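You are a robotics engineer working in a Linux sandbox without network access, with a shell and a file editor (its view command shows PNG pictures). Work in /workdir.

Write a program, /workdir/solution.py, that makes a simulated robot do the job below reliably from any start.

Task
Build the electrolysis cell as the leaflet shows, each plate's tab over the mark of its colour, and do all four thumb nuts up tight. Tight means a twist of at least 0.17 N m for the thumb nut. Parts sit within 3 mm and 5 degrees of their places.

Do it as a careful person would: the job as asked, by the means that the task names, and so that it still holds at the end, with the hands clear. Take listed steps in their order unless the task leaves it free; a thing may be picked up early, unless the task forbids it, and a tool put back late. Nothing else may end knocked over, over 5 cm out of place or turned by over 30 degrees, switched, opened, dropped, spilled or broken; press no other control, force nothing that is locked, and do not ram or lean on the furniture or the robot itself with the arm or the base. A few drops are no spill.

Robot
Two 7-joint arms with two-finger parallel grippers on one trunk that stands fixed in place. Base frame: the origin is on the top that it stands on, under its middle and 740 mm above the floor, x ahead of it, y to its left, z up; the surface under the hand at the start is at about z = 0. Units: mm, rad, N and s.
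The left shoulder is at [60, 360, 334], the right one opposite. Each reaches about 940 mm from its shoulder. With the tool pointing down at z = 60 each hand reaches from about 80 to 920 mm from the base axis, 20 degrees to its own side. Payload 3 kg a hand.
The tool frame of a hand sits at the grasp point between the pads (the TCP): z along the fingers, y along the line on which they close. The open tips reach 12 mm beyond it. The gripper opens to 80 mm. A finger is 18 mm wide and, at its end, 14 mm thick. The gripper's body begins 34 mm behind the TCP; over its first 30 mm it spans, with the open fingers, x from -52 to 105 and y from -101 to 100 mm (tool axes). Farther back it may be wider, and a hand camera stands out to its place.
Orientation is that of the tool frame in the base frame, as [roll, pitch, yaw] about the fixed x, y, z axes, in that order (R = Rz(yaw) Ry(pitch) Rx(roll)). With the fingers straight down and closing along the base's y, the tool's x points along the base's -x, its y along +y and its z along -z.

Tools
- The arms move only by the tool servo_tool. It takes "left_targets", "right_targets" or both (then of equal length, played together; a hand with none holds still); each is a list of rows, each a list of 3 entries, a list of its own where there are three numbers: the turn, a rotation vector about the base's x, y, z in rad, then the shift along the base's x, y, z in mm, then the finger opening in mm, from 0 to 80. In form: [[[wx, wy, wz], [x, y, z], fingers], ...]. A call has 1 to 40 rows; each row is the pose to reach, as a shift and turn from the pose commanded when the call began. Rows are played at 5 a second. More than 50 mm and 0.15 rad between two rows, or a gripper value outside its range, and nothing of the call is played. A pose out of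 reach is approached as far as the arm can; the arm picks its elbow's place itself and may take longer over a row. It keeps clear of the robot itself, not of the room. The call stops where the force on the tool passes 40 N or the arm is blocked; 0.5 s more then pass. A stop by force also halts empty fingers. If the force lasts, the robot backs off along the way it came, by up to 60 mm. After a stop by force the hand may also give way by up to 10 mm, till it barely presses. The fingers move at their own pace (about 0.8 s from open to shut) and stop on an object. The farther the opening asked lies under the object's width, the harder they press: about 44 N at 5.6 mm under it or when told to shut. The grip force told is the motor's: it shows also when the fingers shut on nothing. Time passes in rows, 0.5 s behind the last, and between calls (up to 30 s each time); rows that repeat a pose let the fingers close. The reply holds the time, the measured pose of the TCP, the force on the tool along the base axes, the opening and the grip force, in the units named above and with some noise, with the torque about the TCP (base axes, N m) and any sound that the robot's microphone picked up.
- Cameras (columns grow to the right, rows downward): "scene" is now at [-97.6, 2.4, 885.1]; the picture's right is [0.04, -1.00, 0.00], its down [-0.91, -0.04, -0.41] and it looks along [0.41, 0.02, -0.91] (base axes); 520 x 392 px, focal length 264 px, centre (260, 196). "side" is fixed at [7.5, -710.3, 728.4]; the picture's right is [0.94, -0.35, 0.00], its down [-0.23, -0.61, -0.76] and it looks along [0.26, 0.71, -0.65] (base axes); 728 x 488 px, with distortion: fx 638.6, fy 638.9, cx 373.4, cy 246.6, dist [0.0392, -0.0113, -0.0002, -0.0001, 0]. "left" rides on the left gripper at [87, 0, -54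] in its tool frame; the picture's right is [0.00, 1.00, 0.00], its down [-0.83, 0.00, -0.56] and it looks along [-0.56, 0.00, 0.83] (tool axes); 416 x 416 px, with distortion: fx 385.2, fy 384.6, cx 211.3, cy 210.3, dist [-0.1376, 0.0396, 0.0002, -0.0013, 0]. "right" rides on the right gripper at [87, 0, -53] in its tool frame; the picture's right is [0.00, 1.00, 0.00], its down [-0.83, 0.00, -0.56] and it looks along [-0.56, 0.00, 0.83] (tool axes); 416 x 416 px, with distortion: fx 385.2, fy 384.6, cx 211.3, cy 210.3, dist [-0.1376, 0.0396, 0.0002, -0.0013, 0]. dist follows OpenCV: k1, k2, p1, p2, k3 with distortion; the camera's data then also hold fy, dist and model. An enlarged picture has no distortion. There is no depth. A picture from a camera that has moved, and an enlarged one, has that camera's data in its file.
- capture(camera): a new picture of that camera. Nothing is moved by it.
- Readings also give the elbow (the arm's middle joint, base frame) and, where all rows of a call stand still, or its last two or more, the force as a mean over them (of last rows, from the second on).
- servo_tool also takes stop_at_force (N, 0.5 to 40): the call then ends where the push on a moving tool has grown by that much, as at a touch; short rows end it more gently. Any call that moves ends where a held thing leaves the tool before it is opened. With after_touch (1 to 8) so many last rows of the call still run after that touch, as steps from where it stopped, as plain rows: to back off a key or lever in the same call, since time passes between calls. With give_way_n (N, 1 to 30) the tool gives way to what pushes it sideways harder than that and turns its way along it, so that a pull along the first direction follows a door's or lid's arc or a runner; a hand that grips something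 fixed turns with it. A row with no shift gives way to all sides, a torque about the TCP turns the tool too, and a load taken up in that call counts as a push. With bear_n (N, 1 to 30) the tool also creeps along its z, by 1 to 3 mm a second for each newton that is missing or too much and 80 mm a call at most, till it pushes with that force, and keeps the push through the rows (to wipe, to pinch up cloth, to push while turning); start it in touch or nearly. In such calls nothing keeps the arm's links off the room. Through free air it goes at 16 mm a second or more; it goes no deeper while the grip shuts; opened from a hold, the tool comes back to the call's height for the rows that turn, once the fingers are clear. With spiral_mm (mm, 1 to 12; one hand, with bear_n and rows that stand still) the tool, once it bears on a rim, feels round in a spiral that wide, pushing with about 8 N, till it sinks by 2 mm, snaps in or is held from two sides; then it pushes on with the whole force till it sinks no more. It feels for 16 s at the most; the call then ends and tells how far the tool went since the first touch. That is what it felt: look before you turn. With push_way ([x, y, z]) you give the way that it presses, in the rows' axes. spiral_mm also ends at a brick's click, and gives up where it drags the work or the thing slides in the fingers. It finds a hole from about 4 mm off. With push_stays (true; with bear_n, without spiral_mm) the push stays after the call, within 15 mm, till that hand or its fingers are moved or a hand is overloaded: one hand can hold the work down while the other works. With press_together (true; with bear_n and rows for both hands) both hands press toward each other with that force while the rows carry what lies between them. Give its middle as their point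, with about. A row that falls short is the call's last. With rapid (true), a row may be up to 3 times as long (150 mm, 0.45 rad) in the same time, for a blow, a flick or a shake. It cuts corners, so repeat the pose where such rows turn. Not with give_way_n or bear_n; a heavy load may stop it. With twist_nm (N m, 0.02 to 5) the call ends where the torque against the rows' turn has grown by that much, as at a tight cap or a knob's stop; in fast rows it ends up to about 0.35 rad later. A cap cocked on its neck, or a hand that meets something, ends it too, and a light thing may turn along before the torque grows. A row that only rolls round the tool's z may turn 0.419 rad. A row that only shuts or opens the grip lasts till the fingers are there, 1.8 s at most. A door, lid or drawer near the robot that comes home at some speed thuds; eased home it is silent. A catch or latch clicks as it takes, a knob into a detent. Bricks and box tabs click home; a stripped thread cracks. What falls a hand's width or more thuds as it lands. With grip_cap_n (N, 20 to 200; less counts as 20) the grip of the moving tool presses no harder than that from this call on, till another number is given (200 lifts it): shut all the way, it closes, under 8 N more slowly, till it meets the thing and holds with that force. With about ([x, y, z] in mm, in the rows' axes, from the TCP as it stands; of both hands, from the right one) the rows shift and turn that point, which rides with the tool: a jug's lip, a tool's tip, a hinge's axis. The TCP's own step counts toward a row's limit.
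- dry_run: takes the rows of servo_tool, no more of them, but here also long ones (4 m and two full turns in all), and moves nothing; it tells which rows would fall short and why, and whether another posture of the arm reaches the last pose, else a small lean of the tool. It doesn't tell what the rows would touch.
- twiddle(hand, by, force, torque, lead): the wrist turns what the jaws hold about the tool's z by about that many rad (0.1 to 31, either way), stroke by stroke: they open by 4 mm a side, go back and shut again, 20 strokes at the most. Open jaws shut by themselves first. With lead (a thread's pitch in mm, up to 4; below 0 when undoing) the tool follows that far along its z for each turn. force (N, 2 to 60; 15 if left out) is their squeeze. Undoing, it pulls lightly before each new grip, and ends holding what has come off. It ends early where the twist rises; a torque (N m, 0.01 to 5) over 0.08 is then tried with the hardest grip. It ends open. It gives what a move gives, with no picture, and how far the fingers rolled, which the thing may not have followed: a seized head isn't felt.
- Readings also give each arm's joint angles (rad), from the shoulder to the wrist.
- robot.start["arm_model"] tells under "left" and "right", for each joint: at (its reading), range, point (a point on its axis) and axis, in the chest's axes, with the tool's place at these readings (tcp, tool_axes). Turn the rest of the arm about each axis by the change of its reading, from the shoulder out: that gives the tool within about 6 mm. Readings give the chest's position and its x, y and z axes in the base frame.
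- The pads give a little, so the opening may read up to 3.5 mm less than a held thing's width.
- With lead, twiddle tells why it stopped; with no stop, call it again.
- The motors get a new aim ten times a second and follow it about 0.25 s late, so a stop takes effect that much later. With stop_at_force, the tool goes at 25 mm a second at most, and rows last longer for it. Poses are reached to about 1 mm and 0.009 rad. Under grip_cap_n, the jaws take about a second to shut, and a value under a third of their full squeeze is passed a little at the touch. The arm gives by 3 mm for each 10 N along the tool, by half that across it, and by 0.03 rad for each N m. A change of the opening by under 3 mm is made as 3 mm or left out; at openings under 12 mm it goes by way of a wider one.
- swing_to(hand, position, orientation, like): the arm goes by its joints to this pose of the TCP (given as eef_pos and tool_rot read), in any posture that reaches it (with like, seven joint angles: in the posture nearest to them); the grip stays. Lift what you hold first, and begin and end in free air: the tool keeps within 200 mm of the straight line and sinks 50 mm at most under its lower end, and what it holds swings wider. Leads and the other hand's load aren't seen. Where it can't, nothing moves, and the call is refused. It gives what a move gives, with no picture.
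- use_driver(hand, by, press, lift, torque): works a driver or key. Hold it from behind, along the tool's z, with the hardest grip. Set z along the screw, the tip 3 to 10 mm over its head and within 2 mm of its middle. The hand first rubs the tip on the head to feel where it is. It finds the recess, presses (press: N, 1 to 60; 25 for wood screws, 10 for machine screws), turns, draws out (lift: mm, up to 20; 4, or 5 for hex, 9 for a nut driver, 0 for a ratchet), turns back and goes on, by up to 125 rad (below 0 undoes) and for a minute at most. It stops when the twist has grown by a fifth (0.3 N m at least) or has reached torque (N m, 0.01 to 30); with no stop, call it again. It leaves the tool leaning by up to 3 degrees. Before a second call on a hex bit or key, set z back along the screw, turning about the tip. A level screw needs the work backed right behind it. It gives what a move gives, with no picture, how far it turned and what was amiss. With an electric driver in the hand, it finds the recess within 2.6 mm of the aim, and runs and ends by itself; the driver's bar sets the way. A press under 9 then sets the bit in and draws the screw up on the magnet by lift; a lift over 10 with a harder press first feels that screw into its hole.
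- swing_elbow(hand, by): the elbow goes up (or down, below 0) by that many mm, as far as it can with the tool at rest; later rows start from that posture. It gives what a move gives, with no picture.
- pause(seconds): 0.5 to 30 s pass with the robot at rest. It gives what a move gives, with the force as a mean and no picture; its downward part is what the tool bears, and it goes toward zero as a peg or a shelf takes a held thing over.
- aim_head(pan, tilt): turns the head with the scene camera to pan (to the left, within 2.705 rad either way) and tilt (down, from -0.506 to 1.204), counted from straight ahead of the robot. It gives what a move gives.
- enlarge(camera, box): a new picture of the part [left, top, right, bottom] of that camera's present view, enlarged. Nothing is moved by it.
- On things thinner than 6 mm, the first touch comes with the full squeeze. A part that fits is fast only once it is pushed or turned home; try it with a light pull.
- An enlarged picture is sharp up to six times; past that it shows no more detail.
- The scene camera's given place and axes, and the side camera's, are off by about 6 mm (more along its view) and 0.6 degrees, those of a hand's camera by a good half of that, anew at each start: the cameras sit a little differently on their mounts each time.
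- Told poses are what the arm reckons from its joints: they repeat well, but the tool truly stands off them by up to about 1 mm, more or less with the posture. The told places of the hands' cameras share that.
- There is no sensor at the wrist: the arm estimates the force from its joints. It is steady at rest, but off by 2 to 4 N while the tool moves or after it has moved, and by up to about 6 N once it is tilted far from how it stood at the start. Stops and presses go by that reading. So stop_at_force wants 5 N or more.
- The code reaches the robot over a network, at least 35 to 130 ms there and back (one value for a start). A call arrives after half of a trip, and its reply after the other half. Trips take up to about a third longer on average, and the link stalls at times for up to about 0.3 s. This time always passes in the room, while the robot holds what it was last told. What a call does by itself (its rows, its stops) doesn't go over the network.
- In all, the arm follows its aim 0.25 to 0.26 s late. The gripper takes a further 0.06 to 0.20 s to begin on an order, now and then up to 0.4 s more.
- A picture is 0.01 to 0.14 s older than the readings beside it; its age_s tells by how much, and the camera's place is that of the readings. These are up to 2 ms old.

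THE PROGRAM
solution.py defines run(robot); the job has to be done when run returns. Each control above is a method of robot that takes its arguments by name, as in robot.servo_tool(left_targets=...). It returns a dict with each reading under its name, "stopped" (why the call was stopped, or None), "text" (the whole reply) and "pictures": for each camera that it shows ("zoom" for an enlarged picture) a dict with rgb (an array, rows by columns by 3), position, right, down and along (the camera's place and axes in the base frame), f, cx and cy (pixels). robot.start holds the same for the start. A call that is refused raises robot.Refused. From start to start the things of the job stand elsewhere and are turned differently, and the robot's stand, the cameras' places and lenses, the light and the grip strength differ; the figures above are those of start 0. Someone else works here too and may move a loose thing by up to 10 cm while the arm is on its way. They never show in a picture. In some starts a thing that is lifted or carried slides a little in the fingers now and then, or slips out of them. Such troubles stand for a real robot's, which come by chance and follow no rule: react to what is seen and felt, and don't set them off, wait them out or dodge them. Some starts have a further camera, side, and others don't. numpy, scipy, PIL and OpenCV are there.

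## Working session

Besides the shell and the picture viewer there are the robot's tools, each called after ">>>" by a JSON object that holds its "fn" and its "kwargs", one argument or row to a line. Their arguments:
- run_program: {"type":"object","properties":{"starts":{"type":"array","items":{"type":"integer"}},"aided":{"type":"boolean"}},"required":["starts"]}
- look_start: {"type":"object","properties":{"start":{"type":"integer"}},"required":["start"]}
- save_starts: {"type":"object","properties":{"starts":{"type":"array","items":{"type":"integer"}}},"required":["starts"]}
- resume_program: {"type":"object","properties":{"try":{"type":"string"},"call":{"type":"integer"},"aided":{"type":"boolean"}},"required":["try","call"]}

Start 0 reads:
clock: 0.0
left_eef_pos: [615.6, 117.1, 338.8]
left_tool_rot: [-3.142, 0.0, 3.14]
left_wrist_force: [0.0, 0.0, 0.0]
left_moment: [0.0, 0.0, 0.0]
left_gripper_width: 80.0
left_gripper_force: 0.1
left_joint angles: [0.346, 0.173, 0.072, 1.831, -0.014, 1.141, 0.421]
left_elbow: [185.0, 309.0, 631.0]
right_eef_pos: [468.0, -347.3, 250.0]
right_tool_rot: [3.141, 0.002, 3.141]
right_wrist_force: [0.0, 0.0, 0.0]
right_moment: [0.0, 0.0, 0.0]
right_gripper_width: 80.0
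right_gripper_force: 0.0
right_joint angles: [0.003, -0.305, 0.028, 2.632, 0.012, 0.813, 0.023]
right_elbow: [44.2, -357.8, 659.9]
chest position: [-0.0, 0.1, 333.9]
chest axes: [[1.0, 0.0004, 0.0], [-0.0004, 1.0, 0.0], [0.0, 0.0, 1.0]]
head pan, tilt: [0.04, 1.143]
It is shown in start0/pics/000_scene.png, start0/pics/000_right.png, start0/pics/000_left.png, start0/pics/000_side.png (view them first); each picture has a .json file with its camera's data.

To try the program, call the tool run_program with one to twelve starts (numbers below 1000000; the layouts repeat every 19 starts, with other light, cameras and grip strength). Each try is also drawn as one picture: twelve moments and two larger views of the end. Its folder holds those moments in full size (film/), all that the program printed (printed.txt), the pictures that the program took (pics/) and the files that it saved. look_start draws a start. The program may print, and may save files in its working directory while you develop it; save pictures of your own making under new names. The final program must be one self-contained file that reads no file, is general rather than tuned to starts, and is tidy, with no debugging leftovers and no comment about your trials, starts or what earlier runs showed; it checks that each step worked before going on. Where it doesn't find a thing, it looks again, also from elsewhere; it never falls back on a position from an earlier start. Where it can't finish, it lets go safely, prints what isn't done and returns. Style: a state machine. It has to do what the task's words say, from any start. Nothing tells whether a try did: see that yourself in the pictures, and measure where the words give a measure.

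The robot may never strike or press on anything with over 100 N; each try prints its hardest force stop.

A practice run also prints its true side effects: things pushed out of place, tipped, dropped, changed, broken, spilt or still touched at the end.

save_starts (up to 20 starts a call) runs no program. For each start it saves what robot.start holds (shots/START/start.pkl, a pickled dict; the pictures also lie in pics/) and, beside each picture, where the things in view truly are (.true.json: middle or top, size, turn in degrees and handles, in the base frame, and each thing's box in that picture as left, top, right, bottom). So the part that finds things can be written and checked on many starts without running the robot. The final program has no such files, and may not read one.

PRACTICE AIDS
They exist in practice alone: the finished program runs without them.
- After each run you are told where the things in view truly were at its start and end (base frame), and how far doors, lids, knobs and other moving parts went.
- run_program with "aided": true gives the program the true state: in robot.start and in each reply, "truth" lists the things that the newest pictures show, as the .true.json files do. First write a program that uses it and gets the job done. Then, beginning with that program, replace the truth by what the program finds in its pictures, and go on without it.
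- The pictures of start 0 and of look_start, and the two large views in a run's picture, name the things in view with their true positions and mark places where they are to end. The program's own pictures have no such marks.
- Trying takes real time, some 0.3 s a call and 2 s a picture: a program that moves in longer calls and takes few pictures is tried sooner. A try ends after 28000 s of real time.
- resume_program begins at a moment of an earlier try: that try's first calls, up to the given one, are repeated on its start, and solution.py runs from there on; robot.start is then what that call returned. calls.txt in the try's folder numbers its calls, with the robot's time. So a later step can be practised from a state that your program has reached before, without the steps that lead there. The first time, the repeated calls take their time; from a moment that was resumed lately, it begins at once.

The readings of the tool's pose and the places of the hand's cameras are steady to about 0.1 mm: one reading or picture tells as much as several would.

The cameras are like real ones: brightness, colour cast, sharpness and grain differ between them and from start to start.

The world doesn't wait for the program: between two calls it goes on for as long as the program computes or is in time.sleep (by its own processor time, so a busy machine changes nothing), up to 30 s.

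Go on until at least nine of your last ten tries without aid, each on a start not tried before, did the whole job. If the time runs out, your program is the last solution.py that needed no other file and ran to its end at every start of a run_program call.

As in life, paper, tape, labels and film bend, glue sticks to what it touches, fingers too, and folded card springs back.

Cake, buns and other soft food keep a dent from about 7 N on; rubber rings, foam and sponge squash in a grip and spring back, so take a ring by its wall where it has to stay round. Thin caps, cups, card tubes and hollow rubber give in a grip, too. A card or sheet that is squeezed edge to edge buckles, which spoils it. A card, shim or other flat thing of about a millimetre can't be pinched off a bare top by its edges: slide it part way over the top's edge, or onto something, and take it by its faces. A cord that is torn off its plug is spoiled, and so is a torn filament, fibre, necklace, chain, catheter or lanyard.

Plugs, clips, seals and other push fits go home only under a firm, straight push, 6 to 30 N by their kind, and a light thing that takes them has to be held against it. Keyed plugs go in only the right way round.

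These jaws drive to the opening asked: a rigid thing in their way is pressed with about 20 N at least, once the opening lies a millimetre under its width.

```bash
cd /workdir; ls -laR . | head -50; cat start0/pics/*.json; nproc; free -g; python3 -c "import cv2, scipy, numpy, sys; print(cv2.__version__, scipy.__version__, numpy.__version__, sys.version)"
```

```text
.:
total 16
drwxr-xr-x  4 agent agent 4096 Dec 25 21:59 .
drwxr-xr-x 22 root  root  4096 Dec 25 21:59 ..
drwxr-xr-x  2 agent agent 4096 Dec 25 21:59 pics
drwxr-xr-x  3 agent agent 4096 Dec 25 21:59 start0

./pics:
total 8
drwxr-xr-x 2 agent agent 4096 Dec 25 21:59 .
drwxr-xr-x 4 agent agent 4096 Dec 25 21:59 ..

./start0:
total 12
drwxr-xr-x 3 agent agent 4096 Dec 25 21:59 .
drwxr-xr-x 4 agent agent 4096 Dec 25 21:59 ..
drwxr-xr-x 2 agent agent 4096 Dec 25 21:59 pics

./start0/pics:
total 1252
drwxr-xr-x 2 agent agent   4096 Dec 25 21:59 .
drwxr-xr-x 3 agent agent   4096 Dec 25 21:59 ..
-rw-r--r-- 1 agent agent    271 Jan  1  1970 000_left.json
-rw-r--r-- 1 agent agent 260257 Jan  1  1970 000_left.png
-rw-r--r-- 1 agent agent    272 Jan  1  1970 000_right.json
-rw-r--r-- 1 agent agent 186075 Jan  1  1970 000_right.png
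-rw-r--r-- 1 agent agent    191 Jan  1  1970 000_scene.json
-rw-r--r-- 1 agent agent 300666 Jan  1  1970 000_scene.png
-rw-r--r-- 1 agent agent    270 Jan  1  1970 000_side.json
-rw-r--r-- 1 agent agent 499730 Jan  1  1970 000_side.png
{"position": [529.1, 117.1, 392.8], "right": [0.0003, 1.0, 0.0006], "down": [0.8272, -0.0006, 0.5619], "along": [0.5619, 0.0004, -0.8272], "f": 385.2, "cx": 211.3, "cy": 210.3, "fy": 384.6, "dist": [-0.1376, 0.0396, 0.0002, -0.0013, 0], "model": "radial", "age_s": 0.033}{"position": [380.5, -346.9, 302.8], "right": [-0.0011, 1.0, 0.0005], "down": [0.8257, 0.0006, 0.5641], "along": [0.5641, 0.0011, -0.8257], "f": 385.2, "cx": 211.3, "cy": 210.3, "fy": 384.6, "dist": [-0.1376, 0.0396, 0.0002, -0.0013, 0], "model": "radial", "age_s": 0.043}{"position": [-97.6, 2.4, 885.1], "right": [0.0405, -0.9992, 0.0], "down": [-0.9093, -0.0368, -0.4145], "along": [0.4142, 0.0168, -0.91], "f": 264.4, "cx": 260.0, "cy": 196.0, "age_s": 0.021}{"position": [7.5, -710.3, 728.4], "right": [0.9382, -0.3461, 0.0], "down": [-0.225, -0.61, -0.7598], "along": [0.263, 0.7128, -0.6501], "f": 638.6, "cx": 373.4, "cy": 246.6, "fy": 638.9, "dist": [0.0392, -0.0113, -0.0002, -0.0001, 0], "model": "radial", "age_s": 0.051}2
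               total        used        free      shared  buff/cache   available
Mem:               3           0           3           0           0           3
Swap:              0           0           0
4.12.0 1.16.1 2.3.5 3.13.15 (main, Aug  5 2026, 12:25:43) [GCC 15.3.0]
```

View /workdir/start0/pics/000_scene.png

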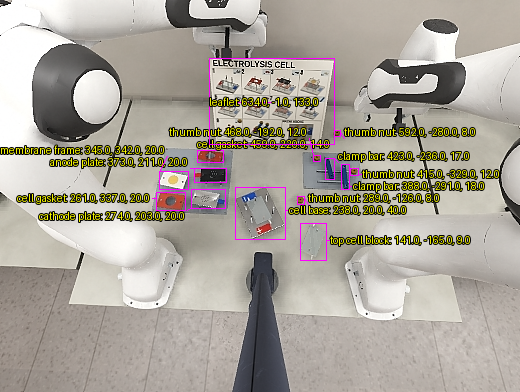

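View /workdir/start0/pics/000_right.png

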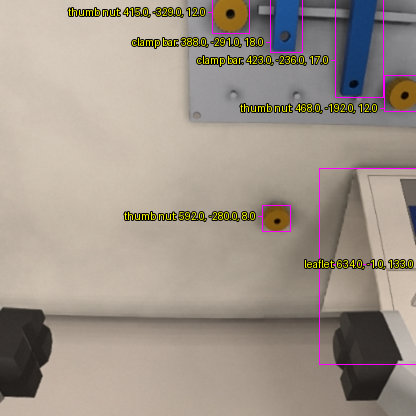

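View /workdir/start0/pics/000_left.png

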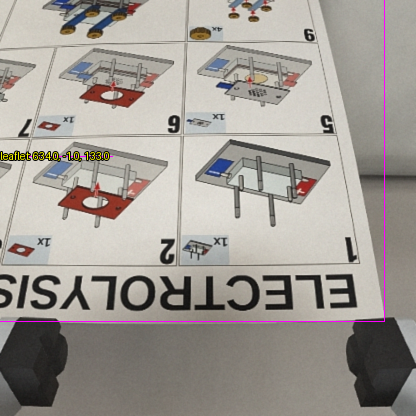

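View /workdir/start0/pics/000_side.png

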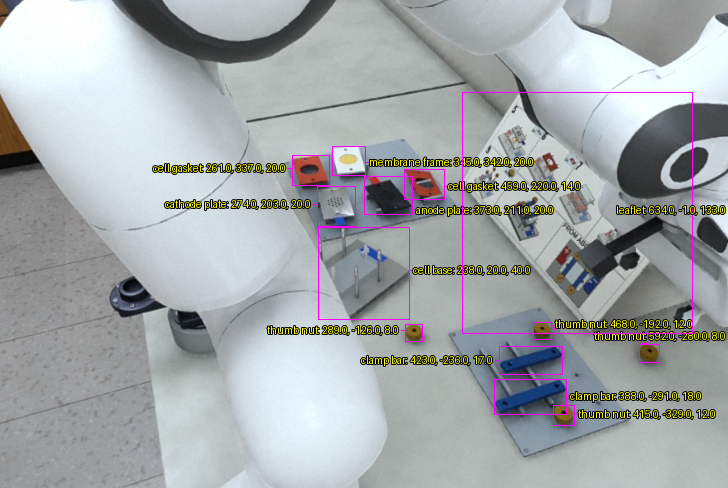

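>>> {"fn": "save_starts", "kwargs": {
  "starts": [0,1,2,3,4,5,6,7,8,9,10,11,12,13,14,15,16,17,18]
}}

```text
shots/0: start.pkl, pics/000_scene.true.json, pics/000_right.true.json, pics/000_left.true.json, pics/000_side.true.json
shots/1: start.pkl, pics/000_scene.true.json, pics/000_right.true.json, pics/000_left.true.json, pics/000_side.true.json
shots/2: start.pkl, pics/000_scene.true.json, pics/000_right.true.json, pics/000_left.true.json, pics/000_side.true.json
shots/3: start.pkl, pics/000_scene.true.json, pics/000_right.true.json, pics/000_left.true.json, pics/000_side.true.json
shots/4: start.pkl, pics/000_scene.true.json, pics/000_right.true.json, pics/000_left.true.json, pics/000_side.true.json
shots/5: start.pkl, pics/000_scene.true.json, pics/000_right.true.json, pics/000_left.true.json, pics/000_side.true.json
shots/6: start.pkl, pics/000_scene.true.json, pics/000_right.true.json, pics/000_left.true.json, pics/000_side.true.json
shots/7: start.pkl, pics/000_scene.true.json, pics/000_right.true.json, pics/000_left.true.json, pics/000_side.true.json
shots/8: start.pkl, pics/000_scene.true.json, pics/000_right.true.json, pics/000_left.true.json, pics/000_side.true.json
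shots/9: start.pkl, pics/000_scene.true.json, pics/000_right.true.json, pics/000_left.true.json, pics/000_side.true.json
shots/10: start.pkl, pics/000_scene.true.json, pics/000_right.true.json, pics/000_left.true.json, pics/000_side.true.json
shots/11: start.pkl, pics/000_scene.true.json, pics/000_right.true.json, pics/000_left.true.json, pics/000_side.true.json
shots/12: start.pkl, pics/000_scene.true.json, pics/000_right.true.json, pics/000_left.true.json, pics/000_side.true.json
shots/13: start.pkl, pics/000_scene.true.json, pics/000_right.true.json, pics/000_left.true.json, pics/000_side.true.json
shots/14: start.pkl, pics/000_scene.true.json, pics/000_right.true.json, pics/000_left.true.json, pics/000_side.true.json
shots/15: start.pkl, pics/000_scene.true.json, pics/000_right.true.json, pics/000_left.true.json, pics/000_side.true.json
shots/16: start.pkl, pics/000_scene.true.json, pics/000_right.true.json, pics/000_left.true.json, pics/000_side.true.json
shots/17: start.pkl, pics/000_scene.true.json, pics/000_right.true.json, pics/000_left.true.json, pics/000_side.true.json
shots/18: start.pkl, pics/000_scene.true.json, pics/000_right.true.json, pics/000_left.true.json, pics/000_side.true.json
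```

```bash
cd /workdir; ls shots/0 shots/0/pics; cat shots/0/pics/000_scene.true.json; echo; python3 -c "
import pickle, numpy as np
d=pickle.load(open('shots/0/start.pkl','rb'))
def show(d,ind=0):
    for k,v in d.items():
        if isinstance(v,dict):
            print(' '*ind,k); show(v,ind+2)
        elif isinstance(v,np.ndarray) and v.size>20: print(' '*ind,k,v.shape,v.dtype)
        else: print(' '*ind,k,repr(v))
show(d)
"
```

```text
shots/0:
pics
start.pkl

shots/0/pics:
000_left.json
000_left.png
000_left.true.json
000_right.json
000_right.png
000_right.true.json
000_scene.json
000_scene.png
000_scene.true.json
000_side.json
000_side.png
000_side.true.json
{"time_s": 0.0, "things": [{"name": "cell base", "centre": [238.0, 20.0, 40.0], "size": [160.0, 120.0, 80.0], "yaw": 27.0, "tilt": 0, "foot_top_z": [0.0, 80.0], "box": [235, 187, 285, 239]}, {"name": "cell gasket", "centre": [261.0, 337.0, 20.0], "size": [92.0, 56.0, 3.0], "yaw": -95.0, "tilt": 0, "foot_top_z": [18.0, 21.0], "box": [156, 192, 185, 210]}, {"name": "anode plate", "centre": [373.0, 211.0, 20.0], "size": [116.0, 56.0, 3.0], "yaw": -86.0, "tilt": 0, "foot_top_z": [18.0, 21.0], "box": [194, 168, 226, 182]}, {"name": "membrane frame", "centre": [345.0, 342.0, 20.0], "size": [92.0, 56.0, 4.0], "yaw": -100.0, "tilt": 0, "foot_top_z": [18.0, 22.0], "box": [159, 171, 188, 189]}, {"name": "cathode plate", "centre": [274.0, 203.0, 20.0], "size": [116.0, 56.0, 3.0], "yaw": -99.0, "tilt": 0, "foot_top_z": [18.0, 21.0], "box": [191, 189, 225, 208]}, {"name": "cell gasket", "centre": [459.0, 220.0, 14.0], "size": [92.0, 56.0, 3.0], "yaw": -96.0, "tilt": 17, "foot_top_z": [4.0, 24.0], "box": [197, 150, 223, 162]}, {"name": "top cell block", "centre": [141.0, -165.0, 9.0], "size": [122.0, 56.0, 18.0], "yaw":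 157.0, "tilt": 0, "foot_top_z": [0.0, 18.0], "box": [300, 223, 326, 260]}, {"name": "clamp bar", "centre": [423.0, -236.0, 17.0], "size": [16.0, 100.0, 8.0], "yaw": -85.0, "tilt": 10, "foot_top_z": [4.0, 29.0], "box": [325, 158, 334, 179]}, {"name": "clamp bar", "centre": [388.0, -291.0, 18.0], "size": [16.0, 100.0, 8.0], "yaw": -89.0, "tilt": 0, "foot_top_z": [14.0, 22.0], "box": [341, 164, 349, 189]}, {"name": "thumb nut", "centre": [289.0, -126.0, 8.0], "size": [22.0, 22.0, 15.0], "yaw": -18.0, "tilt": 0, "foot_top_z": [0.0, 15.0], "box": [297, 196, 304, 204]}, {"name": "thumb nut", "centre": [592.0, -280.0, 8.0], "size": [22.0, 22.0, 15.0], "yaw": 4.0, "tilt": 0, "foot_top_z": [0.0, 15.0], "box": [334, 130, 340, 136]}, {"name": "thumb nut", "centre": [468.0, -192.0, 12.0], "size": [22.0, 22.0, 15.0], "yaw": 135.0, "tilt": 0, "foot_top_z": [4.0, 19.0], "box": [313, 155, 320, 161]}, {"name": "thumb nut", "centre": [415.0, -329.0, 12.0], "size": [22.0, 22.0, 15.0], "yaw": 168.0, "tilt": 0, "foot_top_z": [4.0, 19.0], "box": [350, 168, 358, 175]}, {"name": "leaflet", "centre": [634.0, -1.0, 133.0], "size": [420.0, 193.0, 265.0], "yaw": -89.0, "tilt": 0, "foot_top_z": [0.0, 265.0], "box": [209, 58, 334, 144]}]}
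 stopped None
 text 'clock: 0.0\nleft_eef_pos: [615.6, 117.1, 338.8]\nleft_tool_rot: [-3.142, 0.0, 3.14]\nleft_wrist_force: [0.0, 0.0, 0.0]\nleft_moment: [0.0, 0.0, 0.0]\nleft_gripper_width: 80.0\nleft_gripper_force: 0.1\nleft_joint angles: [0.346, 0.173, 0.072, 1.831, -0.014, 1.141, 0.421]\nleft_elbow: [185.0, 309.0, 631.0]\nright_eef_pos: [468.0, -347.3, 250.0]\nright_tool_rot: [3.141, 0.002, 3.141]\nright_wrist_force: [0.0, 0.0, 0.0]\nright_moment: [0.0, 0.0, 0.0]\nright_gripper_width: 80.0\nright_gripper_force: 0.0\nright_joint angles: [0.003, -0.305, 0.028, 2.632, 0.012, 0.813, 0.023]\nright_elbow: [44.2, -357.8, 659.9]\nchest position: [-0.0, 0.1, 333.9]\nchest axes: [[1.0, 0.0004, 0.0], [-0.0004, 1.0, 0.0], [0.0, 0.0, 1.0]]\nhead pan, tilt: [0.04, 1.143]'
 clock 0.0
 left_eef_pos [615.6, 117.1, 338.8]
 left_tool_rot [-3.142, 0.0, 3.14]
 left_wrist_force [0.0, 0.0, 0.0]
 left_moment [0.0, 0.0, 0.0]
 left_gripper_width 80.0
 left_gripper_force 0.1
 left_joint angles [0.346, 0.173, 0.072, 1.831, -0.014, 1.141, 0.421]
 left_elbow [185.0, 309.0, 631.0]
 right_eef_pos [468.0, -347.3, 250.0]
 right_tool_rot [3.141, 0.002, 3.141]
 right_wrist_force [0.0, 0.0, 0.0]
 right_moment [0.0, 0.0, 0.0]
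 right_gripper_width 80.0
 right_gripper_force 0.0
 right_joint angles [0.003, -0.305, 0.028, 2.632, 0.012, 0.813, 0.023]
 right_elbow [44.2, -357.8, 659.9]
 chest position [-0.0, 0.1, 333.9]
 chest axes [[1.0, 0.0004, 0.0], [-0.0004, 1.0, 0.0], [0.0, 0.0, 1.0]]
 head pan, tilt [0.04, 1.143]
 pictures
   scene
     position array([-97.6,   2.4, 885.1])
     right array([ 0.0405, -0.9992,  0.    ])
     down array([-0.9093, -0.0368, -0.4145])
     along array([ 0.4142,  0.0168, -0.91  ])
     f 264.4
     cx 260.0
     cy 196.0
     age_s 0.021
     rgb (392, 520, 3) uint8
   right
     position array([ 380.5, -346.9,  302.8])
     right array([-1.1e-03,  1.0e+00,  5.0e-04])
     down array([8.257e-01, 6.000e-04, 5.641e-01])
     along array([ 0.5641,  0.0011, -0.8257])
     f 385.2
     cx 211.3
     cy 210.3
     fy 384.6
     dist array([-0.1376,  0.0396,  0.0002, -0.0013,  0.    ])
     model 'radial'
     age_s 0.043
     rgb (416, 416, 3) uint8
   left
     position array([529.1, 117.1, 392.8])
     right array([3.e-04, 1.e+00, 6.e-04])
     down array([ 8.272e-01, -6.000e-04,  5.619e-01])
     along array([ 5.619e-01,  4.000e-04, -8.272e-01])
     f 385.2
     cx 211.3
     cy 210.3
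     fy 384.6
     dist array([-0.1376,  0.0396,  0.0002, -0.0013,  0.    ])
     model 'radial'
     age_s 0.033
     rgb (416, 416, 3) uint8
   side
     position array([   7.5, -710.3,  728.4])
     right array([ 0.9382, -0.3461,  0.    ])
     down array([-0.225 , -0.61  , -0.7598])
     along array([ 0.263 ,  0.7128, -0.6501])
     f 638.6
     cx 373.4
     cy 246.6
     fy 638.9
     dist array([ 0.0392, -0.0113, -0.0002, -0.0001,  0.    ])
     model 'radial'
     age_s 0.051
     rgb (488, 728, 3) uint8
 arm_model
   left
     at [0.34505, 0.17191, 0.07226, 1.83015, -0.01431, 1.14057, 0.42062]
     range [[-2.86234, 2.86234], [-1.72788, 1.72788], [-2.86234, 2.86234], [0.10472, 3.03687], [-2.86234, 2.86234], [-0.57596, 3.12414], [-3.64774, 2.07694]]
     point [[60.0, 360.0, 0.0], [60.0, 360.0, 0.0], [110.9, 341.7, 311.4], [185.2, 308.7, 297.3], [535.3, 152.7, 211.9], [535.3, 152.7, 211.9], [615.6, 116.7, 104.8]]
     axis [[0.0, 0.0, -1.0], [0.3383, 0.941, 0.0], [-0.161, 0.0579, -0.9853], [0.4044, 0.9145, -0.0124], [-0.8289, 0.3722, 0.4177], [0.4098, 0.9122, 0.0006], [0.0003, -0.0008, 1.0]]
     slides [False, False, False, False, False, False, False]
     tcp [615.5, 116.8, 4.8]
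     tool_axes [[-1.0, 0.0017, 0.0003], [0.0017, 1.0, 0.0008], [-0.0003, 0.0008, -1.0]]
   right
     at [0.00332, -0.30578, 0.02793, 2.63248, 0.01204, 0.81297, 0.02199]
     range [[-2.86234, 2.86234], [-1.72788, 1.72788], [-2.86234, 2.86234], [0.10472, 3.03687], [-2.86234, 2.86234], [-0.57596, 3.12414], [-3.64774, 2.07694]]
     point [[60.0, -360.0, 0.0], [60.0, -360.0, 0.0], [-35.1, -360.3, 301.4], [43.5, -357.8, 326.2], [379.4, -349.4, 122.8], [379.4, -349.4, 122.8], [467.6, -347.5, 16.0]]
     axis [[0.0, 0.0, 1.0], [-0.0033, 1.0, 0.0], [-0.3011, -0.001, 0.9536], [-0.0299, 0.9995, -0.0084], [0.7275, 0.016, -0.6859], [-0.0216, 0.9998, 0.0004], [0.0021, 0.0004, -1.0]]
     slides [False, False, False, False, False, False, False]
     tcp [467.8, -347.4, -84.0]
     tool_axes [[-1.0, 0.0004, -0.002], [0.0004, 1.0, 0.0004], [0.0021, 0.0004, -1.0]]
```

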